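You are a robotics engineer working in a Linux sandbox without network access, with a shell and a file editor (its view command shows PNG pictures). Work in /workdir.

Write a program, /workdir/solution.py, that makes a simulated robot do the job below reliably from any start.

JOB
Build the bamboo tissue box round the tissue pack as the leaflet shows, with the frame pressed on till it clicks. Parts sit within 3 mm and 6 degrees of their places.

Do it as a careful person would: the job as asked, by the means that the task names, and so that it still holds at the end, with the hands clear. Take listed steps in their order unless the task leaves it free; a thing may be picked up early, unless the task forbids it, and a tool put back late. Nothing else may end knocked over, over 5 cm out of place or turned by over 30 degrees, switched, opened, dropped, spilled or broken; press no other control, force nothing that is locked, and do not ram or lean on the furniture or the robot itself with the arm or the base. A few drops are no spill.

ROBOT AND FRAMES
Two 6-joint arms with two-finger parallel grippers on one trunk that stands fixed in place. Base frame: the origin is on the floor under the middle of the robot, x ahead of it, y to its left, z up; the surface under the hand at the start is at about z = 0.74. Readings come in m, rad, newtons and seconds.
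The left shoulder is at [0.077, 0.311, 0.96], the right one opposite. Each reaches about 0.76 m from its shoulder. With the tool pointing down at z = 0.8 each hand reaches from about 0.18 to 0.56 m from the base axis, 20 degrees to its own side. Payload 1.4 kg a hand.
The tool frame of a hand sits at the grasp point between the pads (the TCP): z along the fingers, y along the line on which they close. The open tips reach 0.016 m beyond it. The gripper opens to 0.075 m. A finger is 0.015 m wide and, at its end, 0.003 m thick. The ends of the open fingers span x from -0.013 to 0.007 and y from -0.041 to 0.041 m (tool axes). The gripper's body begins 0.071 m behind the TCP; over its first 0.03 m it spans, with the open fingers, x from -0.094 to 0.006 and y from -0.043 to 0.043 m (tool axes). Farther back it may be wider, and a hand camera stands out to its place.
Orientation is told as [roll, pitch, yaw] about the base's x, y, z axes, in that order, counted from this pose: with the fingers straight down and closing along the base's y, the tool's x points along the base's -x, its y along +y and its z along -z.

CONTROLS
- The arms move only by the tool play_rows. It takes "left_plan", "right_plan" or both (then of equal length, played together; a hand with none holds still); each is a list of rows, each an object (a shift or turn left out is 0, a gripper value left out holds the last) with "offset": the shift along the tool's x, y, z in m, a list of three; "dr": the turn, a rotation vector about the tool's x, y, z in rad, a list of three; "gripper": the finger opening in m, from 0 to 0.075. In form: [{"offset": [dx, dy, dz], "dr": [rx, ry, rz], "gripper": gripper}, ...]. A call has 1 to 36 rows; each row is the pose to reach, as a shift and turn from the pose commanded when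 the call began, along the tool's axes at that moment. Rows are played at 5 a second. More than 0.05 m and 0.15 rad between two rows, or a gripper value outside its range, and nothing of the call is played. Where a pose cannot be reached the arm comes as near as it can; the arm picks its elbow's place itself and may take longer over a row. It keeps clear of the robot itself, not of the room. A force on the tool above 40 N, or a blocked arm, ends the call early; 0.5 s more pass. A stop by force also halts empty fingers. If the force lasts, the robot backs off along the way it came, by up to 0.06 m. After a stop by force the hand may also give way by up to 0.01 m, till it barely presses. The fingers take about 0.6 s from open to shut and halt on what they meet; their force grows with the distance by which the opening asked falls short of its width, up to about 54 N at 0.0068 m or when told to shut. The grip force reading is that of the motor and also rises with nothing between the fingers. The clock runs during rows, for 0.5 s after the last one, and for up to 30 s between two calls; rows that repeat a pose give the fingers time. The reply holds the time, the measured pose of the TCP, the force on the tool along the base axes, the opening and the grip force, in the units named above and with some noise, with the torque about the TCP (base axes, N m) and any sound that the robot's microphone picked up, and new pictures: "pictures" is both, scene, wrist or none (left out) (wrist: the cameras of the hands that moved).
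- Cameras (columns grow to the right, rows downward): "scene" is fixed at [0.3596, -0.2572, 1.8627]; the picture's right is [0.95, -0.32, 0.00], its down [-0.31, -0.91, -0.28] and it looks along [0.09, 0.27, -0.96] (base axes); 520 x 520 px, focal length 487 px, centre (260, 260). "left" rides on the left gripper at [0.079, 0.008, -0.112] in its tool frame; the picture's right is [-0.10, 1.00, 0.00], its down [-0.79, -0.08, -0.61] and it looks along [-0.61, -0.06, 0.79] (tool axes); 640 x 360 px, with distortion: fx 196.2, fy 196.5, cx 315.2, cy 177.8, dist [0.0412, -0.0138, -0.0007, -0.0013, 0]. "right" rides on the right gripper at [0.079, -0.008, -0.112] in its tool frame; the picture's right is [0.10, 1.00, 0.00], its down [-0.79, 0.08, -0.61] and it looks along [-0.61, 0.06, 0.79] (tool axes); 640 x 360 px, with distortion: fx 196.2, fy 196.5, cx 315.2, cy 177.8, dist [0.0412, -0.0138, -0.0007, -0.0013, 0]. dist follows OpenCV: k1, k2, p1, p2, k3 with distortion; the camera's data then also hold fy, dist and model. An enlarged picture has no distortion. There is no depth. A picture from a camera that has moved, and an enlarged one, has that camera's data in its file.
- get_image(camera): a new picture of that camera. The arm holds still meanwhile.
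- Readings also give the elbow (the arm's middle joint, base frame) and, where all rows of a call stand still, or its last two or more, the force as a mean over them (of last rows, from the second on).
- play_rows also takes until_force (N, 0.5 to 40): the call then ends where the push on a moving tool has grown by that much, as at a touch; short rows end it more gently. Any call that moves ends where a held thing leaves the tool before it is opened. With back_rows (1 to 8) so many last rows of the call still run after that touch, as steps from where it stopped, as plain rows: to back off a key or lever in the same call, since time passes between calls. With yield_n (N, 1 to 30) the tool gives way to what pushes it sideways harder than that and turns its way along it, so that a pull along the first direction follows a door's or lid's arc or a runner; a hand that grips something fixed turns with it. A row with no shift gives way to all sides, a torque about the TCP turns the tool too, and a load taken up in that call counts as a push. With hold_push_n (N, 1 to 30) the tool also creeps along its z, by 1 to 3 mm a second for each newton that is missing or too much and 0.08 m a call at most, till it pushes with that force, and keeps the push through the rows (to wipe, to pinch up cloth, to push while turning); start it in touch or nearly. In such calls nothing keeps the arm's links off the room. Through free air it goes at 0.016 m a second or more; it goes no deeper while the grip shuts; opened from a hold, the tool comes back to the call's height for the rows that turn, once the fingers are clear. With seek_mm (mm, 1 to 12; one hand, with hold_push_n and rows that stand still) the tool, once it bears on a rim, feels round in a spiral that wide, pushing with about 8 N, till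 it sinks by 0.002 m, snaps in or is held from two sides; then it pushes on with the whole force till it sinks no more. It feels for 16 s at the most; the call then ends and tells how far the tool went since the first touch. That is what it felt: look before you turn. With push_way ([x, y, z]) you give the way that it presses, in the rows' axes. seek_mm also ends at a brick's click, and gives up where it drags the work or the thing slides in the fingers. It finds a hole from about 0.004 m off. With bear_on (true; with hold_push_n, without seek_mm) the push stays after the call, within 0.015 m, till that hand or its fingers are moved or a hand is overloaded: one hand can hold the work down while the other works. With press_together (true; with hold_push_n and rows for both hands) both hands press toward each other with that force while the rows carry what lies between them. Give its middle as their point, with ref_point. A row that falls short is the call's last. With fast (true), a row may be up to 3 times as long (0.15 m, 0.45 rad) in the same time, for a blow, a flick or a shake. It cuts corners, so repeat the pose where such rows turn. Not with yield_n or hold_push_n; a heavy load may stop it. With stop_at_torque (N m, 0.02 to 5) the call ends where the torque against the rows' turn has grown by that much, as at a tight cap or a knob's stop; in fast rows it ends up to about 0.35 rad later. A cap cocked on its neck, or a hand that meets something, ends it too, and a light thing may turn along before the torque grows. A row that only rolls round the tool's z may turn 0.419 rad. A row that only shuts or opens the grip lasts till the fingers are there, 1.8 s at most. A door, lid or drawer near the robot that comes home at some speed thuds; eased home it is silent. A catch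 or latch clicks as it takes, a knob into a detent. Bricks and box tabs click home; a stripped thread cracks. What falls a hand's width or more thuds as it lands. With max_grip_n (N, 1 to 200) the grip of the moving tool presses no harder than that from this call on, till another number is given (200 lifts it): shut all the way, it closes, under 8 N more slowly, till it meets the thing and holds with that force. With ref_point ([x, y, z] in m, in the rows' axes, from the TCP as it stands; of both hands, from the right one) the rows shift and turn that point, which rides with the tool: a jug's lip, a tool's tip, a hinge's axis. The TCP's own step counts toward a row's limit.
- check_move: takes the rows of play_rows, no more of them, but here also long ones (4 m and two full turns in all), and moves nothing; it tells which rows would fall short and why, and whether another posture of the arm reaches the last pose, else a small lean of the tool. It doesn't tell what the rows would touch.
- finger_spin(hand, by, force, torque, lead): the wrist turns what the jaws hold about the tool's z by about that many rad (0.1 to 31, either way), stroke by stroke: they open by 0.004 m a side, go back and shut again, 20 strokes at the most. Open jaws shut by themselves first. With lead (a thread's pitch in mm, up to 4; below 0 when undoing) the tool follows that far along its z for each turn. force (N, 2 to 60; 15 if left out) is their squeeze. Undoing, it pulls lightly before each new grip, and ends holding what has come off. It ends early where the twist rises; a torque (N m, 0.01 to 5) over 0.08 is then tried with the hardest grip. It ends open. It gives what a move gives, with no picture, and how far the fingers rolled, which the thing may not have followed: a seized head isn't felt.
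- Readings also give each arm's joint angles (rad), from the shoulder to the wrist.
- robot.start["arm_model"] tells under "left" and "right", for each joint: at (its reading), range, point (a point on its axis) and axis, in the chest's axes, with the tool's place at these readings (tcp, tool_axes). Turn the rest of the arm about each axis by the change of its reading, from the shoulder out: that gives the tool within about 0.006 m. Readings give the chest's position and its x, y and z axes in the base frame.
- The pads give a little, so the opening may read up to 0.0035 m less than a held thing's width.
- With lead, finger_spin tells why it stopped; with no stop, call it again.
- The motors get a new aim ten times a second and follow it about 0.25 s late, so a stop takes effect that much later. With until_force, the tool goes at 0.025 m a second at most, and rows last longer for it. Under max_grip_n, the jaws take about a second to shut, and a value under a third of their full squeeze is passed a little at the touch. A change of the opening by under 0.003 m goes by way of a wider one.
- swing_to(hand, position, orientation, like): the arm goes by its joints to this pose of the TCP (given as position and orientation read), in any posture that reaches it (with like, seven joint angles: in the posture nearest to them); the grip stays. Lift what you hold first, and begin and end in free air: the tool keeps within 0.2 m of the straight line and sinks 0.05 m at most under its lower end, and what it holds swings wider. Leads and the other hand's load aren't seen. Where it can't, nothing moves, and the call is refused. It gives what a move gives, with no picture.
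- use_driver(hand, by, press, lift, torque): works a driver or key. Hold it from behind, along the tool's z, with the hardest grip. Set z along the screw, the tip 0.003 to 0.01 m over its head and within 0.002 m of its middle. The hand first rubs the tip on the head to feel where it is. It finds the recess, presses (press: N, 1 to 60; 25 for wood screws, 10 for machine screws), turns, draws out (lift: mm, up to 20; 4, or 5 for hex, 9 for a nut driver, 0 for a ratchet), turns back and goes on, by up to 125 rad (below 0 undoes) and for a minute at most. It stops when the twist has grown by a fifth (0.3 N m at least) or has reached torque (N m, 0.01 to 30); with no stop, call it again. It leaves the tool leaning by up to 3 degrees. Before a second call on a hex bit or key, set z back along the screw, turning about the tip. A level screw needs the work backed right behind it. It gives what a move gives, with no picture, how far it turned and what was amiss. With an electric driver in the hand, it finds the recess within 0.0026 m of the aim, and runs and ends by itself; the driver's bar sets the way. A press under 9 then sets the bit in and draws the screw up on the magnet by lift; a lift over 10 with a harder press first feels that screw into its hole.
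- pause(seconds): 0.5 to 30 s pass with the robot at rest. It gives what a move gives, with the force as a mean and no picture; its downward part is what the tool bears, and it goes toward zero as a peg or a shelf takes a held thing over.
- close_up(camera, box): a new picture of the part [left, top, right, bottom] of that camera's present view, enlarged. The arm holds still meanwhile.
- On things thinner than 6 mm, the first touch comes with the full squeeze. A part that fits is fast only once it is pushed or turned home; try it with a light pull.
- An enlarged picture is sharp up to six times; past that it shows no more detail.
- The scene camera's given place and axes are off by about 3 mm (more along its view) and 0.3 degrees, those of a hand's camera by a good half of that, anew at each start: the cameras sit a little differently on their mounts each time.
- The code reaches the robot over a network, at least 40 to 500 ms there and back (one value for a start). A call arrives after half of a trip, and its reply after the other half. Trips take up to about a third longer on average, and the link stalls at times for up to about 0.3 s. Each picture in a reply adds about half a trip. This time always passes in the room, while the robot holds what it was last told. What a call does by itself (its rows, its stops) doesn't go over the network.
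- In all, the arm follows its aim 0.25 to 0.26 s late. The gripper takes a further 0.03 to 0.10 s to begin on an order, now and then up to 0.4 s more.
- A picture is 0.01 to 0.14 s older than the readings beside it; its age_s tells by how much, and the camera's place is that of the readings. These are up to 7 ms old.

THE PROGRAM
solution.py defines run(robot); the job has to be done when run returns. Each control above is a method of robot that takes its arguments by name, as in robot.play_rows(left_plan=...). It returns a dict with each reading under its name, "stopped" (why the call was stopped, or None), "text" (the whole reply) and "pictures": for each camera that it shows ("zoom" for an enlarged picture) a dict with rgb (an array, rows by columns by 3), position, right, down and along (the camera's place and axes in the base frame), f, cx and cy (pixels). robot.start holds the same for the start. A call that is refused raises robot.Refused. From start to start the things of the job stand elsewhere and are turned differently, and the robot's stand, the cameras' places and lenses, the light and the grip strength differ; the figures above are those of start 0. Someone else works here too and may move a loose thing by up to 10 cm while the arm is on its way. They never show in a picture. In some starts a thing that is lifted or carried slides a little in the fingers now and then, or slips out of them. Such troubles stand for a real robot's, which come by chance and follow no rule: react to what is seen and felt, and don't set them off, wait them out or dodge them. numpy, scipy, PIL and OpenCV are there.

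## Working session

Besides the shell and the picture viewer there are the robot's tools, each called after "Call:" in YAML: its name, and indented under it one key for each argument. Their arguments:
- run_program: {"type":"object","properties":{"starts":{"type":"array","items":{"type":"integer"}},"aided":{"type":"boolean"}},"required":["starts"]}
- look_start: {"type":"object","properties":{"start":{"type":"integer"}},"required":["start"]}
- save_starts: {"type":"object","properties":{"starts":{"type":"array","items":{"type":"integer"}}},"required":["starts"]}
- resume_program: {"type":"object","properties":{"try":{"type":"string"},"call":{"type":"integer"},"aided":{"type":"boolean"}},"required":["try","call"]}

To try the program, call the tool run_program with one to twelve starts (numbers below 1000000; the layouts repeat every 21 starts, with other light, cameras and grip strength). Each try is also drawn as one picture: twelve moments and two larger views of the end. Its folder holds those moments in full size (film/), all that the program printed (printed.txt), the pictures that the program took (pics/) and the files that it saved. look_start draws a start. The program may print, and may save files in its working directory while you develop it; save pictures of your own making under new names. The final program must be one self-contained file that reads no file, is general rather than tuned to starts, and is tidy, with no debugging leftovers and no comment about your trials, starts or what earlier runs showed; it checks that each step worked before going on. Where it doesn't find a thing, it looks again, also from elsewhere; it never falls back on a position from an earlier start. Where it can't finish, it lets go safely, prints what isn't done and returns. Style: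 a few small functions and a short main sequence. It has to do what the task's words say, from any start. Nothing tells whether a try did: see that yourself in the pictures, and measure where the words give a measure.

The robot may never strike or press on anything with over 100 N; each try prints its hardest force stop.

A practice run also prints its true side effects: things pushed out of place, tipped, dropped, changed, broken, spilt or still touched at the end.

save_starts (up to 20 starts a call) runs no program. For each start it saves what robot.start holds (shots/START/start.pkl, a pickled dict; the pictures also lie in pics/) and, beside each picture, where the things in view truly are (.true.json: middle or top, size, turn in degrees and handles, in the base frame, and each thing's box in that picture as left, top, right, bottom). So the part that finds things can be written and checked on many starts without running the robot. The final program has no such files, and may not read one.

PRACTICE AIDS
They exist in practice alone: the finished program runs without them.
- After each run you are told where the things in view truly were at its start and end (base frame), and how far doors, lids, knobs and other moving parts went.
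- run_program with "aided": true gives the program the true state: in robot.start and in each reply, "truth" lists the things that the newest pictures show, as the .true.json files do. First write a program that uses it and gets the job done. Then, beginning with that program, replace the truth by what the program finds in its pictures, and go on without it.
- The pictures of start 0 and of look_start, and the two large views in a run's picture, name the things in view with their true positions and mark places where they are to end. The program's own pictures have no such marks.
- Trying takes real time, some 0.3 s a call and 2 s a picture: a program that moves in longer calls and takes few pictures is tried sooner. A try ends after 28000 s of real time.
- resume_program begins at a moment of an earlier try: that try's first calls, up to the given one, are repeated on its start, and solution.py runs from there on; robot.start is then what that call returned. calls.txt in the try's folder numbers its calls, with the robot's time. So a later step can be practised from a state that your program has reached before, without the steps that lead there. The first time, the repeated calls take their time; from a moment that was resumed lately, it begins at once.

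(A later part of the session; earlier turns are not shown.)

```bash
cd /workdir; cat src/c_vision.py src/d_bench.py
```

```text
# ---------------------------------------------------------------- pictures


def ramp(value, low, high):
    return np.clip((value - low) / (high - low), 0, 1)


def sample(image, pixels):
    grid = np.ascontiguousarray(pixels.reshape(-1, pixels.shape[-2], 2), np.float32)
    out = cv2.remap(image, grid, None, cv2.INTER_LINEAR, borderMode=cv2.BORDER_REPLICATE)
    return out.reshape(pixels.shape[:-1] + image.shape[2:])


def shades(colours, pixels):
    """Samples of a picture's colours; what lies beyond the bare table may have any of them."""
    out = sample(colours, pixels)
    return np.concatenate([out, np.maximum(out[..., GREEN, None], 0.6)], axis=-1)


def table_colour(rgb):
    pixels = rgb[::4, ::4].reshape(-1, 3).astype(float)
    green = (pixels[:, 1] > 1.1 * pixels[:, 0]) & (pixels[:, 1] > 1.07 * pixels[:, 2]) & (pixels[:, 1] > 30)
    return np.median(pixels[green], axis=0) if green.mean() > 0.03 else np.array([95.0, 116.0, 96.0])


class View:
    """A picture with its camera, and how much each pixel looks like table, wood, white or gripper."""

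    def __init__(self, picture, camera=None):
        self.rgb, self.f, self.centre = picture["rgb"], picture["f"], np.array([picture["cx"], picture["cy"]]) - 0.5
        self.camera = camera_pose(picture) if camera is None else camera
        self.size = np.array(self.rgb.shape[1::-1])
        self.smooth = cv2.GaussianBlur(self.rgb.astype(np.float32), (0, 0), 0.7)
        self.tint = np.log((self.smooth + 3) / (table_colour(self.rgb) + 3)).astype(np.float32)
        red, green, blue = self.tint.transpose(2, 0, 1)
        wood = ramp(red - blue, 0.14, 0.3)
        table = ramp(green - (red + blue) / 2, -0.13, -0.07) * (1 - wood)
        white = (1 - wood) * ramp(blue, 0.1, 0.35) * (1 - table * ramp(blue, 0.6, 0.4))
        self.colours = np.dstack([table * (1 - white), wood, white, (1 - wood) * (1 - table) * (1 - white)]).astype(np.float32)

    def project(self, points):
        local = (points - self.camera[:3, 3]) @ self.camera[:3, :3]
        return self.centre + self.f * local[..., :2] / np.maximum(local[..., 2:], 1e-3)

    def rays(self, pixels):
        return np.c_[(pixels - self.centre) / self.f, np.ones(len(pixels))] @ self.camera[:3, :3].T

    def slopes(self, points):
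        """Pixels moved per metre moved, for each point."""
        local = (points - self.camera[:3, 3]) @ self.camera[:3, :3]
        axes = self.camera[:3, :3].T
        return self.f * (axes[:2] - local[:, :2, None] / local[:, 2:, None] * axes[2]) / local[:, 2:, None]

    def inside(self, pixels, border=3):
        return ((pixels > border) & (pixels < self.size - 1 - border)).all(axis=-1)


def camera_pose(picture):
    axes = np.c_[picture["right"], picture["down"], picture["along"]]
    return pose(picture["position"], Rotation.from_matrix(axes).as_matrix())


def cast(origin, rays, bodies):
    """How far along each ray the first body lies, and that body's colour."""
    ground = origin + rays * (TABLE - origin[2]) / np.minimum(rays[:, 2:], -1e-6)
    nearest, colour = np.full(len(rays), np.inf), np.where((np.abs(ground[:, :2] - (0.47, 0)) < (0.28, 0.55)).all(axis=1), GREEN, BEYOND)
    for body in bodies:
        start, ways = apply(inv(body.pose), origin), rays @ body.pose[:3, :3]
        for planes in body.shape.solids:
            speed = ways @ planes[:, :3].T + 1e-12
            reach = -(planes[:, :3] @ start + planes[:, 3] + 0.0001) / speed
            enter = np.where(speed < 0, reach, -np.inf).max(axis=1)
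            hit = (enter < np.where(speed > 0, reach, np.inf).min(axis=1)) & (enter > 0) & (enter < nearest)
            nearest[hit], colour[hit] = enter[hit], body.shape.colour
    return nearest, colour


class Outline:
    """The points on the bodies' edges that a camera should see, with the colour due on either side."""

    def __init__(self, view, bodies):
        eye = view.camera[:3, 3]
        rows = []
        for index, body in enumerate(bodies):
            edges = body.shape.edges
            towards = apply(inv(body.pose), eye) - edges[:, :3]
            towards /= norm(towards, axis=1)[:, None]
            one, other = (towards * edges[:, 6:9]).sum(axis=1), (towards * edges[:, 9:12]).sum(axis=1)
            edges = edges[np.where(edges[:, 13] > 0, one * other < 0, np.maximum(one, other) > 0.02)]
            rows.append(np.c_[apply(body.pose, edges[:, :3]), edges[:, 3:6] @ body.pose[:3, :3].T, edges[:, 12],
                              np.full(len(edges), index)])
        rows = np.vstack(rows)
        rows = rows[((rows[:, :3] - eye) @ view.camera[:3, 2] > 0.03) & view.inside(view.project(rows[:, :3]))]
        sight = rows[:, :3] - eye
        rows = rows[cast(eye, sight, bodies)[0] > 1 - 0.002 / norm(sight, axis=1)]
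        pixels = view.project(rows[:, :3])
        along = np.einsum("nij,nj->ni", view.slopes(rows[:, :3]), rows[:, 3:6]) * rows[:, 6:7]
        spacing = norm(along, axis=1) + 1e-9
        along /= spacing[:, None]
        normals = along[:, ::-1] * (-1, 1)
        sides = np.stack([cast(eye, view.rays(pixels + s * normals), bodies)[1] for s in (-2.5, 2.5)], axis=1)
        own = np.array([body.shape.colour for body in bodies])[rows[:, 7].astype(int)]
        bare = np.isin(sides, (GREEN, BEYOND)).sum(axis=1)
        keep = np.where(own == GREY, bare == 1, (sides != GREY).all(axis=1) & (bare < 2))
        self.points, self.owner, self.sides = rows[keep, :3], rows[keep, 7].astype(int), sides[keep]
        self.along, self.normals = along[keep], normals[keep]
        faint = (self.sides[:, 0] == self.sides[:, 1]) | (self.sides == BEYOND).any(axis=1)
        self.weights = np.minimum(spacing[keep] / 6, 1) * np.where(faint, 0.6, 1)


def edge_candidates(view, outline, pixels, reach):
    """Offsets of the picture's edges across each outline point, and how well each of them fits it."""
    steps = np.arange(-reach - 3, reach + 4)
    lines = pixels[:, None] + steps[:, None] * outline.normals[:, None]
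    profile = sum(sample(view.smooth, lines + shift * outline.along[:, None]) for shift in (-1.5, 0, 1.5)) / 3
    change = norm(profile[:, 2:] - profile[:, :-2], axis=2)
    before, peak, after = change[:, 1:-3], change[:, 2:-2], change[:, 3:-1]
    offsets = steps[3:-3] + np.clip((after - before) / (2 * (2 * peak - before - after) + 1e-6), -0.5, 0.5)
    strength = ramp(peak / (profile[:, 3:-3].sum(axis=2) / 3 + 20), 0.035, 0.14) * (peak >= before) * (peak > after)
    colours, rows = shades(view.colours, lines), np.arange(len(pixels))
    low, high = colours[rows, :, outline.sides[:, 0]], colours[rows, :, outline.sides[:, 1]]
    match = np.maximum(low[:, :-6], low[:, 1:-5]) * np.maximum(high[:, 6:], high[:, 5:-1])
    return offsets, strength * (0.08 + 0.92 * match) * view.inside(pixels)[:, None]


class Freedom:
    """A way in which some bodies may lie off their assumed place: a spread of shifts and turns about a frame."""

    def __init__(self, bodies, frame, spread):
        spread = np.asarray(spread, float)
        self.bodies, self.frame = bodies, frame
        self.spread = spread if spread.ndim == 2 else np.diag(spread)[:, spread > 0]

    def motion(self, amount):
        twist = self.spread @ amount
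        return self.frame @ pose(twist[:3], rot(twist[3:])) @ inv(self.frame)

    def rates(self, points):
        axes = self.frame[:3, :3]
        turns = np.cross((axes @ self.spread[3:]).T, (points - self.frame[:3, 3])[:, None])
        return axes @ self.spread[:3] + turns.transpose(0, 2, 1)


class Fit:
    """Moves bodies within their freedoms till their edges lie on those of the picture."""

    def __init__(self, view, bodies, freedoms):
        self.view, self.bodies, self.freedoms = view, bodies, freedoms
        self.cuts = np.cumsum([0] + [f.spread.shape[1] for f in freedoms])
        self.amount, self.score = np.zeros(self.cuts[-1]), 0.0
        self.information = np.eye(len(self.amount))
        self.look_from(self.amount)
        if len(self.outline.points) > 8:
            trials = [self.refine(start, scales) for start, scales in self.starts()]
            best = max(trials, key=lambda trial: trial[1])[0]
            self.look_from(best)
            if len(self.outline.points) > 8:
                self.amount, self.score = self.refine(best, (1.5, 1, 0.8, 0.7, 0.7))

    def motions(self, amount=None):
        amount = self.amount if amount is None else amount
        return [f.motion(amount[a:b]) for f, a, b in zip(self.freedoms, self.cuts, self.cuts[1:])]

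    def moved(self, amount):
        """The whole motion of each body; freedoms that are listed later act first."""
        out = [np.eye(4) for _ in self.bodies]
        for freedom, motion in zip(self.freedoms, self.motions(amount)):
            out = [t @ motion if body in freedom.bodies else t for t, body in zip(out, self.bodies)]
        return np.array(out)

    def pose_of(self, body):
        return self.moved(self.amount)[self.bodies.index(body)] @ body.pose

    def look_from(self, amount):
        moved = self.moved(amount)
        line = self.outline = Outline(self.view, [Body(b.kind, t @ b.pose, shape=b.shape) for t, b in zip(moved, self.bodies)])
        back = inv(moved)[line.owner]
        self.rest = np.einsum("nij,nj->ni", back[:, :3, :3], line.points) + back[:, :3, 3]
        rates = [f.rates(self.rest) * np.array([b in f.bodies for b in self.bodies])[line.owner, None, None]
                 for f in self.freedoms]
        self.rates = self.view.slopes(line.points) @ np.concatenate(rates, axis=2)
        self.found = np.zeros(len(line.points))

    def pixels(self, amount):
        moved = self.moved(amount)[self.outline.owner]
        return self.view.project(np.einsum("nij,nj->ni", moved[:, :3, :3], self.rest) + moved[:, :3, 3])

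    def starts(self):
        """Guesses to refine: the assumed place and, if that is vague, the places where the colours agree best."""
        line = self.outline
        vague = np.percentile(norm(np.einsum("ni,nik->nk", line.normals, self.rates), axis=1), 75)
        out = [(self.amount, (3, 2, 1.5, 1))]
        border = np.flatnonzero(line.sides[:, 0] != line.sides[:, 1])
        if vague < 2 or len(border) < 10:
            return out
        border = border[::max(1, len(border) // 200)]
        random, pixels = np.random.default_rng(0), self.pixels(self.amount)[border]
        guesses, step = np.zeros((1, len(self.amount))), 1.3 * (np.abs(self.rates[border]).max(axis=(0, 1)) > vague / 4)
        for blur in (vague / 3, vague / 6, vague / 12):
            colours = cv2.GaussianBlur(self.view.colours, (0, 0), max(1.0, blur))
            guesses = guesses[random.integers(len(guesses), size=1500)] + step * random.normal(size=(1500, len(self.amount)))
            moved = pixels + np.einsum("nik,gk->gni", self.rates[border], guesses)
            apart = max(2.0, blur) * line.normals[border]
            change = shades(colours, moved + apart) - shades(colours, moved - apart)
            rows = np.arange(len(border))
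            agree = (change[:, rows, line.sides[border, 1]] - change[:, rows, line.sides[border, 0]]) @ line.weights[border]
            order = np.argsort(0.3 * (guesses ** 2).sum(axis=1) - agree)
            guesses, step = guesses[order[:25]], step / 3.5
        return out + [(guess, (4, 3, 2, 1.5, 1)) for guess in guesses[[0, 4, 12]]]

    def refine(self, amount, scales):
        line = self.outline
        rates = np.einsum("ni,nik->nk", line.normals, self.rates)
        for scale in scales:
            offsets, fits = edge_candidates(self.view, line, self.pixels(amount), int(2.5 * scale) + 1)
            start = amount
            for _ in range(4):
                near = fits * np.exp(-0.5 * ((offsets - (rates @ (amount - start))[:, None]) / scale) ** 2)
                total = near.sum(axis=1)
                weights = line.weights * total / (total + 0.15) / max(scale, 1) ** 2
                wanted = (near * offsets).sum(axis=1) / (total + 1e-9)
                self.information = (rates.T * weights) @ rates + np.eye(len(amount))
                amount = start + np.linalg.solve(self.information, rates.T @ (weights * wanted) - start)
        self.found = np.minimum(2 * (fits * np.exp(-0.5 * ((offsets - (rates @ (amount - start))[:, None]) / 1.2) ** 2)).max(axis=1), 1)
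        return amount, line.weights @ self.found - 0.5 * amount @ amount

    def seen(self, *bodies):
        """How much of these bodies' edges is in view."""
        return self.outline.weights[np.isin(self.outline.owner, [self.bodies.index(b) for b in bodies])].sum()

    def support(self, *bodies):
        """The share of these bodies' edges in view that was found."""
        mine = np.isin(self.outline.owner, [self.bodies.index(b) for b in bodies])
        return self.outline.weights[mine] @ self.found[mine] / (self.seen(*bodies) + 2)


# ---------------------------------------------------------------- what lies where on the table

NEAR_CORNER, FAR_CORNER = np.array([0.1, -0.76]), np.array([0.96, 0.76])
CELL = 0.002
GRID = tuple(((FAR_CORNER - NEAR_CORNER) / CELL).round().astype(int))
SLACK = {"post": (0.3, 0.3, 0, 5, 5, 25), "short": (1.5, 0.5, 0, 20, 0, 5), "long": (1, 0.5, 0, 20, 0, 5)}
LOOSE = ("frame", "lid", "stand", "rack", "board", "plate", "pack")


class Trouble(Exception):
    """A step did not go as planned."""


def cells(points):
    return np.clip(((points[..., :2] - NEAR_CORNER) / CELL).round().astype(int), 0, np.array(GRID) - 1)


def paint(image, indices, value):
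    cv2.fillConvexPoly(image, cv2.convexHull(indices[:, ::-1].astype(np.int32)), value)


def grown(image, width):
    size = 2 * round(width / CELL) + 1
    return cv2.dilate(image, cv2.getStructuringElement(cv2.MORPH_ELLIPSE, (size, size)))


def slack(body):
    """How far a body may lie from where it was last seen: shifts and turns along its own axes."""
    return np.array(SLACK.get(body.kind, (1.2, 1.2, 0, 0, 0, 12))) / 1000


def as_packed(kind, at):
    """A thing as it comes with the kit, with the parts that stand in it."""
    body = Body(kind, at)
    if kind == "stand":
        return [body] + [Body("post", at @ flat(x / 1000, 0, 0.018), body) for x in STAND_PLACES]
    if kind == "rack":
        kinds = ("short", "short", "long", "long")
        return [body] + [Body(k, at @ flat(0, y / 1000, 0.006), body) for k, y in zip(kinds, RACK_PLACES)]
    return [body]


def moved_to(group, at):
    motion = at @ inv(group[0].pose)
    return [Body(body.kind, motion @ body.pose) for body in group]


def shadow(view, points):
    """Where the camera sees these points against the table."""
    eye = view.camera[:3, 3]
    return eye + (points - eye) * (TABLE - eye[2]) / (points[:, 2:] - eye[2])


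def plan_view(view):
    """The picture's colours, laid out on the table's grid."""
    spots = np.dstack([*(np.indices(GRID) * CELL + NEAR_CORNER[:, None, None]), np.full(GRID, TABLE)])
    pixels = view.project(spots)
    return sample(view.colours, pixels) * view.inside(pixels, 0)[..., None].astype(np.float32)


def likely_poses(view, colours, group, count=3):
    """The poses at which the group's silhouette best matches the plan view."""
    start, half = group[0].pose, 80
    contrast = np.maximum(colours[..., WOOD], colours[..., WHITE] * (len(group) > 1)) - colours[..., GREEN]
    if group[0].shape.colour == WHITE:
        contrast = colours[..., WHITE] - colours[..., GREEN]
    found = []
    for yaw in np.arange(-12, 12) * math.pi / 24:
        at = pose(start[:3, 3], rot(Z * yaw) @ start[:3, :3])
        inner = np.zeros((2 * half + 1,) * 2, np.float32)
        for body in moved_to(group, at):
            for solid in body.solids():
                paint(inner, ((shadow(view, solid) - at[:3, 3])[:, :2] / CELL).round() + half, 1)
        rim = grown(inner, 0.008) - inner
        score = cv2.filter2D(contrast, -1, inner / inner.sum() - rim / rim.sum(), borderType=cv2.BORDER_CONSTANT)
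        for _ in range(count):
            cell = np.array(np.unravel_index(score.argmax(), GRID))
            found.append((score.max(), pose((*(cell * CELL + NEAR_CORNER), at[2, 3]), at[:3, :3])))
            cv2.circle(score, (int(cell[1]), int(cell[0])), 25, -9, -1)
    best = []
    for score, at in sorted(found, key=lambda pair: -pair[0]):
        if score > 0.6 and len(best) < count and all(norm(at[:3, 3] - other[:3, 3]) > 0.04 for other in best):
            best.append(at)
    return best


def box_round(pixels, size, least, aspect=1.0):
    """A part of a picture that holds these pixels, to be enlarged."""
    low, high = np.clip(pixels.min(axis=0), 0, size), np.clip(pixels.max(axis=0), 0, size)
    extent = np.minimum(max(least, *((high - low) * (1, aspect))) / np.array([1, aspect]), size)
    corner = np.clip((low + high - extent) / 2, 0, size - extent)
    return [int(v) for v in (*corner, *(corner + extent))]


def fit_group(view, group, others, shift, turn):
    """Fits a thing and what stands in it to a picture; gives the share of its edges found, and its parts' poses."""
    whole = Freedom(group, pose(group[0].pose[:3, 3]), (shift, shift, 0, 0, 0, turn))
    fit = Fit(view, group + others, [whole] + [Freedom([body], body.pose, slack(body)) for body in group[1:]])
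    return fit.support(*group), [fit.pose_of(body) for body in group]


class Relief:
    """The heights of some bodies over the table's grid, with a narrow and with a wide margin round them."""

    def __init__(self, bodies):
        heights = np.full(GRID, TABLE, np.float32)
        for solid in sorted((solid for body in bodies for solid in body.solids()), key=lambda s: s[:, 2].max()):
            paint(heights, cells(solid), float(solid[:, 2].max()))
        self.narrow, self.wide = grown(heights, 0.002), grown(heights, 0.008) + 0.005

    def clears(self, points, wide=False):
        rows, columns = cells(points).T
        return bool((points[:, 2] > (self.wide if wide else self.narrow)[rows, columns]).all())


class Overhead:
    """The fixed camera."""

    def __init__(self, robot):
        self.robot, self.view = robot, None

    def overview(self):
        self.view = View(self.robot.get_image(camera="scene")["pictures"]["scene"])
        return self.view

    def picture(self, points):
        pixels = self.view.project(points)
        box = box_round(np.vstack([pixels - 8, pixels + 8]), self.view.size, 88)
        return View(self.robot.close_up(camera="scene", box=box)["pictures"]["zoom"])


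class Bench:
    """The things on the table, as last seen."""

    def __init__(self):
        self.bodies = []

    def all(self, *kinds):
        return [body for body in self.bodies if body.kind in kinds]

    def group(self, body):
        return [body] + [other for other in self.bodies if other.base is body]

    def without(self, *bodies):
        return [body for body in self.bodies if body not in bodies]

    def shift(self, body, at):
        motion = at @ inv(body.pose)
        for member in self.group(body):
            member.pose = motion @ member.pose

    def search(self, camera, view, colours, group):
        """Looks for a group all over the table; gives the close-up in which it was found, or None."""
        others, trials, known = self.without(*group), [], group[0] in self.bodies
        quarters = (0,) if known else {"rack": (0, 2, 1, 3), "board": (0, 1)}.get(group[0].kind, (0,))
        for at, quarter in itertools.product(likely_poses(view, colours, group), quarters):
            trials.append(fit_group(view, moved_to(group, at @ flat(0, 0, 0, quarter * math.pi / 2)), others, 0.006, 0.08))
            if trials[-1][0] > 0.8 and (quarter or len(group) == 1 or len(quarters) == 1):
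                break
        for _, poses in sorted(trials, key=lambda trial: -trial[0])[:2]:
            guess = moved_to(group, poses[0])
            near = camera.picture(np.vstack([body.points() for body in guess]))
            support, poses = fit_group(near, guess, others, 0.003, 0.04)
            print("search", group[0].kind, round(_, 2), round(support, 2))  # DEBUG
            if support > 0.68:
                for body, at in zip(group, [guessed.pose for guessed in moved_to(group, poses[0])] if known else poses):
                    body.pose = at
                return near
        return None

    def survey(self, camera, kinds):
        """Finds those of these things that are not yet known or have been moved; gives the kinds still missing."""
        view = camera.overview()
        colours, sought, missing = plan_view(view), [], []
        blank_out(view, colours, [body for body in self.bodies if (body.base or body).kind not in kinds and body.pose[2, 3] < TABLE + 0.02])
        for kind in kinds:
            known = self.all(kind)
            if not known:
                sought.append(as_packed(kind, flat(0.5, 0, TABLE)))
            else:
                group = self.group(known[0])
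                support, poses = fit_group(view, group, self.without(*group), 0.003, 0.03)
                print("still", kind, round(support, 2), mm(gap_between(poses[0], group[0].pose)))  # DEBUG
                if support > 0.75 and norm(gap_between(poses[0], group[0].pose)[:3]) < 0.005:
                    blank_out(view, colours, group)
                else:
                    sought.append(group)
        for group in sought:
            near = self.search(camera, view, colours, group)
            if near is None:
                missing.append(group[0].kind)
                continue
            blank_out(view, colours, group)
            if group[0] not in self.bodies:
                self.bodies += group
                for post in [body for body in group if body.kind == "post"]:
                    post.pose = find_grooves(near, post, self.without(post))
        return missing


def blank_out(view, colours, bodies):
    for body in bodies:
        for solid in body.solids():
            paint(colours, cells(shadow(view, solid)), (0, 0, 0, 1))


def find_grooves(view, post, others):
    """Of the four ways in which a post can stand, the one that the picture shows."""
    scores = []
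    for quarter in range(4):
        guess = Body("post", post.pose @ flat(0, 0, 0, quarter * math.pi / 2))
        fit = Fit(view, [guess] + others, [Freedom([guess], guess.pose, slack(guess) / 2)])
        scores.append((fit.support(guess), fit.pose_of(guess)))
    print("grooves", np.round([s[0] for s in scores], 2))  # DEBUG
    return max(scores, key=lambda pair: pair[0])[1]
```

```bash
cd /workdir; cat src/e_arm.py
```

```text
# ---------------------------------------------------------------- an arm that learns where its hand truly is

CRUISE = TABLE + 0.128
PLATFORM = np.array([0.17, 0.48, 0.865])
WIDE_OPEN = 0.075
ERROR_SPREAD = np.r_[[0.04] * 6, [0.008] * 3, 0.006, 0.015, 0.002, [0.002] * 3, [0.008] * 3]
MODEL_NOISE = np.diag([0.0013] * 3 + [0.006] * 3) ** 2
OUTERMOST = np.vstack([HOUSING, blades(WIDE_OPEN)])
OUTERMOST = OUTERMOST[ConvexHull(OUTERMOST).vertices]
STICKING = np.array([0.0007] * 3 + [0.002] * 3)
IN_HAND = np.array([0.0006, 0.0003, 0.0004, 0.006, 0.012, 0.006])
SLID, PUSHED = np.array([0.004, 0.0003, 0.004, 0.006, 0.1, 0.006]), np.array([0.012, 0.012, 0, 0, 0, 0.15])
PARKS = {"back": (0.01, 0.58, 0.97), "aside": (0.2, 0.72, 0.97), "laden": (0.29, 0.47, 0.93)}


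def read_pose(reply, hand):
    return pose(reply[hand + "_position"], Rotation.from_euler("xyz", reply[hand + "_orientation"]).as_matrix() @ DOWN)


def tool_at(position, yaw=0.0, tilt=0.0, lean=0.0):
    """A tool pose from fingers-down: tilted about the closing line, leant across it, then turned."""
    return pose(position, rot(Z * yaw) @ rot(X * lean) @ rot(-Y * tilt) @ DOWN)


class Arm:
    """Poses given to an arm are true ones; it converts them with a model of its errors fitted to its pictures."""

    def __init__(self, robot, bench, hand):
        self.robot, self.bench, self.hand = robot, bench, hand
        self.reading = self.command = read_pose(robot.start, hand)
        self.lens = robot.start["pictures"][hand]
        self.mount = inv(self.reading) @ camera_pose(self.lens)
        self.gap, self.force, self.heard = WIDE_OPEN, np.zeros(3), ""
        self.load, self.grasp, self.grip, self.first_grip = None, None, None, None
        self.lag, self.adrift, self.parked, self.view = np.zeros(6), True, None, None
        self.shots, self.residue, self.covariance = [], np.zeros(6), np.diag(ERROR_SPREAD ** 2)
        self.set_errors(np.zeros(len(ERROR_SPREAD)))

    # the model: offsets of the joints, of the shoulder and of the tool

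    def set_errors(self, errors):
        shoulder = pose(SHOULDER[self.hand])
        self.errors = errors
        self.root = nudged(shoulder, errors[6:12]) @ inv(shoulder)
        self.end = nudged(np.eye(4), errors[12:])

    def model(self, q):
        """The tool's pose at these readings, and how it changes with the errors."""
        tool, points, axes = chain(self.hand, q + self.errors[:6])
        tool = self.root @ tool @ self.end
        points = np.vstack([apply(self.root, points), [SHOULDER[self.hand]] * 3, [tool[:3, 3]] * 3])
        axes = np.vstack([axes @ self.root[:3, :3].T, np.eye(3), tool[:3, :3].T])
        turns, shifts = np.c_[np.cross(axes, tool[:3, 3] - points), axes], np.c_[axes, 0 * axes]
        return tool, np.vstack([turns[:6], shifts[6:9], turns[6:9], shifts[9:], turns[9:]]).T

    def learn(self, reading, tool, noise):
        q = inverse(self.hand, reading)[0]
        self.shots.append((q, tool, inv(MODEL_NOISE + noise)))
        for _ in range(2):
            information, pull = np.diag(ERROR_SPREAD ** -2.0), -self.errors / ERROR_SPREAD ** 2
            for angles, seen, weight in self.shots:
                expected, rates = self.model(angles)
                information = information + rates.T @ weight @ rates
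                pull = pull + rates.T @ weight @ gap_between(seen, expected)
            self.covariance = inv(information)
            self.set_errors(self.errors + self.covariance @ pull)
        self.residue = gap_between(tool, self.model(q)[0])

    def true(self, reading):
        return nudged(self.model(inverse(self.hand, reading)[0])[0], self.residue)

    @property
    def tool(self):
        return self.true(self.reading)

    def joints(self, tool):
        """The readings for a tool pose, and the room left: in rad at the joints' ends, in dm at full stretch."""
        q, spare = inverse(self.hand, inv(self.root) @ nudged(tool, -self.residue) @ inv(self.end))
        q = q - self.errors[:6]
        spare = min(spare, (1 - math.cos(max(0.0, q[2] - FORE_BEND))) * UPPER * FORE / (UPPER + FORE))
        return q, min((q - Q_LOW).min(), (Q_HIGH - q).min(), 10 * (spare - 0.002))

    def room(self, tool):
        """The room left at a pose; none if the hand would meet the platform or the arm's own foot."""
        q, room = self.joints(tool)
        if room < -0.02 or tool[0, 3] > 0.38:
            return room
        points = apply(forward(self.hand, q), OUTERMOST)
        foot = norm(points[:, :2] - SHOULDER[self.hand][:2], axis=1) < 0.09
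        return -1.0 if foot.any() or (np.abs(points) < PLATFORM).all(axis=1).any() else room

    # free space

    def fits(self, tool, gap, relief):
        """Whether the hand and the forearm keep clear of the things at this pose."""
        if not (relief.clears(apply(tool, blades(gap))) and relief.clears(apply(tool, HOUSING), wide=True)):
            return False
        elbow, wrist, hand = apply(self.root, chain(self.hand, self.joints(tool)[0] + self.errors[:6])[1][2:5])
        spine = np.vstack([np.linspace(wrist, hand, 4), np.linspace(wrist, (wrist + elbow) / 2, 6)])
        return relief.clears((spine[:, None] + LINK).reshape(-1, 3), wide=True)

    def within_reach(self, tool, room=0.03):
        """This pose, drawn toward the shoulder or away from it as far as needed."""
        inward = (SHOULDER[self.hand] - tool[:3, 3]) * (1, 1, 0)
        inward *= math.copysign(1 / norm(inward), norm(inward) - 0.38)
        return next((t for t in (shifted(tool, inward * d) for d in np.arange(0, 0.2, 0.005)) if self.room(t) > room), None)

    def way_up(self, tool, cargo):
        """Poses that raise the hand, and these points riding with it, above everything on the table."""
        rise = CRUISE - apply(tool, np.vstack([OUTERMOST, cargo]))[:, 2].min()
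        poses = [tool]
        for _ in range(math.ceil(rise / 0.015)):
            poses.append(self.within_reach(shifted(poses[-1], Z * 0.015), 0.0))
            if poses[-1] is None:
                return None
        return poses

    def cargo(self):
        return apply(self.grip, np.vstack(self.load.shape.corners)) if self.load else np.zeros((0, 3))

    # moving

    def note(self, reply):
        self.reading, self.gap = read_pose(reply, self.hand), reply[self.hand + "_finger_gap"]
        self.force = np.array(reply.get(self.hand + "_mean force", reply[self.hand + "_force"]))
        self.heard += " ".join(line for line in reply["text"].splitlines() if line.startswith("heard"))
        if self.load:
            self.load.pose = self.tool @ self.grip
        return reply

    def closed_on(self, grasp):
        return max(0.001, grasp.width - 0.006) < self.gap < grasp.width + 0.004

    def check_hold(self):
        if self.load and not self.closed_on(self.grasp):
            body, self.load = self.load, None
            raise Trouble(f"the {body.kind} slipped out")

    def play(self, readings, gap=None, **options):
        """Plays poses as they are read; tells why it stopped, if it did."""
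        self.parked = None
        for first in range(0, len(readings), 36):
            way = [self.command] + readings[first:first + 36]
            steps = [inv(self.command) @ reading for reading in way[1:]]
            rows = [{"offset": step[:3, 3].tolist(), "dr": rotvec(step).tolist()} for step in steps]
            if gap is not None:
                rows[0]["gripper"] = float(gap)
            reply = self.note(self.robot.play_rows(**{self.hand + "_plan": rows}, **options))
            self.command = way[-1]
            if reply["stopped"] or "out of reach" in reply["text"]:
                passed = [t for pair in zip(way, way[1:]) for t in between(*pair, 0.0005, 0.005)]
                self.command, self.adrift = min(passed, key=lambda t: norm(gap_between(t, self.reading) / STICKING)), True
            self.check_hold()
            if reply["stopped"]:
                return reply["stopped"]
        return None

    def follow(self, poses, pace=0.04, rest=0, gap=None, **options):
        readings = [self.command]
        for tool in poses:
            q, room = self.joints(tool)
            if room < -0.02:
                raise Trouble("the way is out of reach")
            readings += between(readings[-1], forward(self.hand, q), pace, 0.14)
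        return self.play(readings[1:] + readings[-1:] * rest, gap, **options)

    def line(self, goal, pace=0.02, **options):
        return self.follow(between(self.true(self.command), goal, pace), **options)

    def note_lag(self):
        """Notes, in free air, how far the hand hangs off its command, leaving out what is mere sticking."""
        lag = gap_between(self.true(self.command), self.tool)
        self.lag = lag - np.clip(lag, -STICKING, STICKING)

    def steer(self, goal, pace=0.004, **options):
        return self.line(nudged(goal, self.lag), pace, **options)

    def feel(self, goal, force):
        """Steers on till something holds the hand; a stop from which it gets on again was mere friction."""
        for _ in range(4):
            start = self.reading
            if not self.steer(goal, until_force=force):
                return True
            if norm(self.reading[:3, 3] - start[:3, 3]) < 0.002:
                break
        return False

    def set_gap(self, gap, **options):
        self.play([self.command], gap, **options)

    def settle(self, reading):
        """Commands a pose outright, in free air, so that the command is known again."""
        angles = Rotation.from_matrix(reading[:3, :3] @ DOWN).as_euler("xyz")
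        self.note(self.robot.swing_to(hand=self.hand, position=reading[:3, 3].tolist(), orientation=angles.tolist()))
        self.command, self.adrift = reading, False

    def travel(self, goal, gap=None):
        """Goes up, across above everything, and down to the goal."""
        cargo = self.cargo()
        up, down = self.way_up(self.true(self.command), cargo), self.way_up(goal, cargo)
        if not (up and down):
            raise Trouble("no way up")
        start, end = self.joints(up[-1])[0], self.joints(down[-1])[0]
        count = math.ceil((np.abs(end - start).max() + np.abs(end - start).sum()) / 0.24)
        across = [nudged(self.model(q)[0], self.residue) for q in np.linspace(start, end, count + 1)[1:-1]]
        across = [(self.way_up(tool, cargo) or [tool])[-1] for tool in across]
        stopped = self.follow(up[2::2] + up[-1:] + across + down[-1:] + down[-3:0:-2] + [goal, goal], gap=gap)
        if stopped:
            raise Trouble(stopped)
        if self.adrift:
            self.settle(self.command)
        self.note_lag()

    def park(self, place="back"):
        position = np.array(PARKS["laden" if self.load else place]) * (1, SIDE[self.hand], 1)
        out = position - SHOULDER[self.hand]
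        if self.parked != place:
            self.travel(tool_at(position, math.atan2(out[1], out[0])))
            self.parked = place

    # looking

    def overview(self):
        return self.picture(apply(self.tool @ self.mount, [Z]), 640)

    def picture(self, points, least=160):
        """An enlarged view of these points, taken at rest."""
        self.note(self.robot.pause(seconds=0.5))
        self.check_hold()
        local = apply(inv(self.tool @ self.mount), points)
        pixels = self.lens["f"] * local[:, :2] / np.maximum(local[:, 2:], 0.02) + (self.lens["cx"], self.lens["cy"])
        box = box_round(np.vstack([pixels - 20, pixels + 20]), np.array([640, 360]), least, 16 / 9)
        picture = self.robot.close_up(camera=self.hand, box=box)["pictures"]["zoom"]
        self.given = inv(self.reading) @ camera_pose(picture)  # DEBUG
        return View(picture, self.tool @ self.mount)

    def find_fingers(self):
        """Finds where the camera sits on the hand, from the fingertips in its picture."""
        view = self.picture(apply(self.tool, [(0, -0.045, 0.01), (0, 0.045, 0.01)]), 150)
        hand = gripper(self.tool, WIDE_OPEN)
        fit = Fit(view, hand, [Freedom(hand, self.tool, (0.0025, 0.0025, 0.0025, 0, 0, 0))])
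        print("fingers", self.hand, round(fit.support(*hand), 2), fit.amount * 2.5, mm(gap_between(self.given, self.mount)))  # DEBUG
        if fit.support(*hand) < 0.6:
            return False
        offset = inv(self.tool) @ fit.motions()[0] @ self.tool
        self.mount = inv(offset) @ self.mount
        self.shots = [(q, seen @ offset, weight) for q, seen, weight in self.shots]
        return True

    def fit(self, view, things, doubt, loose):
        """Fits the things and the part in hand; the first freedom stands for the error in the hand's own pose."""
        tool, held = self.tool, [self.load] if self.load else []
        freedoms = [Freedom(things, pose(tool[:3, 3]), doubt)]
        freedoms += [Freedom(self.bench.group(body), body.pose, loose.get(body, slack(body))) for body in things]
        freedoms += [Freedom(held, tool, loose.get(body, IN_HAND)) for body in held]
        return Fit(view, things + held + gripper(tool, self.gap), freedoms)

    def look(self, *focus, loose=(), least=320):
        """Fits the things in view to a picture of the focus; tells whether each of the focus was found."""
        view = self.picture(np.vstack([body.points() for body in focus]), least)
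        tool, rates, loose = self.tool, self.model(inverse(self.hand, self.reading)[0])[1], dict(loose)
        in_view = [body.base or body for body in self.bench.bodies if body in focus or view.inside(view.project(body.points()), -30).any()]
        things = [body for body in self.bench.without(self.load) if (body.base or body) in in_view]
        things.sort(key=lambda body: body.base is not None)
        doubt = np.linalg.cholesky(rates @ self.covariance @ rates.T + MODEL_NOISE)
        if self.load:
            self.load.pose = tool @ self.first_grip
        fit = self.fit(view, things, doubt, loose)
        for body in [body for body in focus if not body.base and body not in loose]:
            group, wider = self.bench.group(body), {**loose, body: SLID if body is self.load else PUSHED}
            if body is self.load or fit.support(*group) < 0.8:
                other = self.fit(view, things, doubt, wider)
                print("   wide", body.kind, round(fit.support(*group), 2), round(other.support(*group), 2), round(other.score - fit.score, 1), mm(gap_between(inv(tool) @ other.pose_of(body), inv(tool) @ body.pose)))  # DEBUG
                if other.support(*group) > fit.support(*group) + 0.1 and other.score > fit.score + 3:
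                    print("SHIFTED", body.kind)  # DEBUG
                    fit, loose = other, wider
        record(self, fit, focus)  # DEBUG
        if any(fit.support(*self.bench.group(body)) < (0.3 if body is self.load else 0.45) for body in focus):
            return False
        back = inv(fit.motions()[0])
        found = [body for body in things if body in focus or not body.base and fit.support(*self.bench.group(body)) > 0.45]
        for body, at in [(body, back @ fit.pose_of(body)) for body in found]:
            self.bench.shift(body, at)
        if things:
            self.learn(self.reading, back @ tool, doubt @ inv(fit.information)[:6, :6] @ doubt.T)
        if self.load:
            self.grip = inv(tool) @ fit.pose_of(self.load)
            self.first_grip = self.grip if self.load in loose else self.first_grip
            self.load.pose = self.tool @ self.grip
        self.view, view.camera = view, self.tool @ self.mount
        return True

    def calibrate(self):
        """Looks at the nearest things in several postures."""
        shoulder, fingers = SHOULDER[self.hand], False
        things = self.bench.all("stand", "rack", "board", "frame") or self.bench.bodies
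        things = sorted(things, key=lambda body: norm(body.pose[:3, 3] - shoulder))[:2]
        postures = ((0, 0, 0), (1.4, 0, 0), (1.2, 0.2, -0.4), (0, 0.4, 0), (-1.4, 0, 0), (0.3, 0, 0), (-0.6, 0.2, 0))
        for (roll, tilt, lean), thing in zip(postures, itertools.cycle(things)):
            way = thing.pose[:3, 3] - shoulder
            tool = tool_at((0, 0, 0), math.atan2(way[1], way[0]) + roll * SIDE[self.hand], tilt, lean * SIDE[self.hand])
            camera = tool @ self.mount
            aim = camera[:3, 3] + camera[:3, 2] * (camera[2, 3] + 0.17) / -camera[2, 2]
            tool = self.within_reach(shifted(tool, thing.pose[:3, 3] - aim), 0.15)
            if tool is None:
                continue
            self.travel(tool, gap=WIDE_OPEN)
            fingers = fingers or self.find_fingers()
            self.look(thing, least=480)
            if fingers and len(self.shots) >= 5:
                return
        if len(self.shots) < 3:
            raise Trouble(f"the {self.hand} hand's camera does not find the kit")
```

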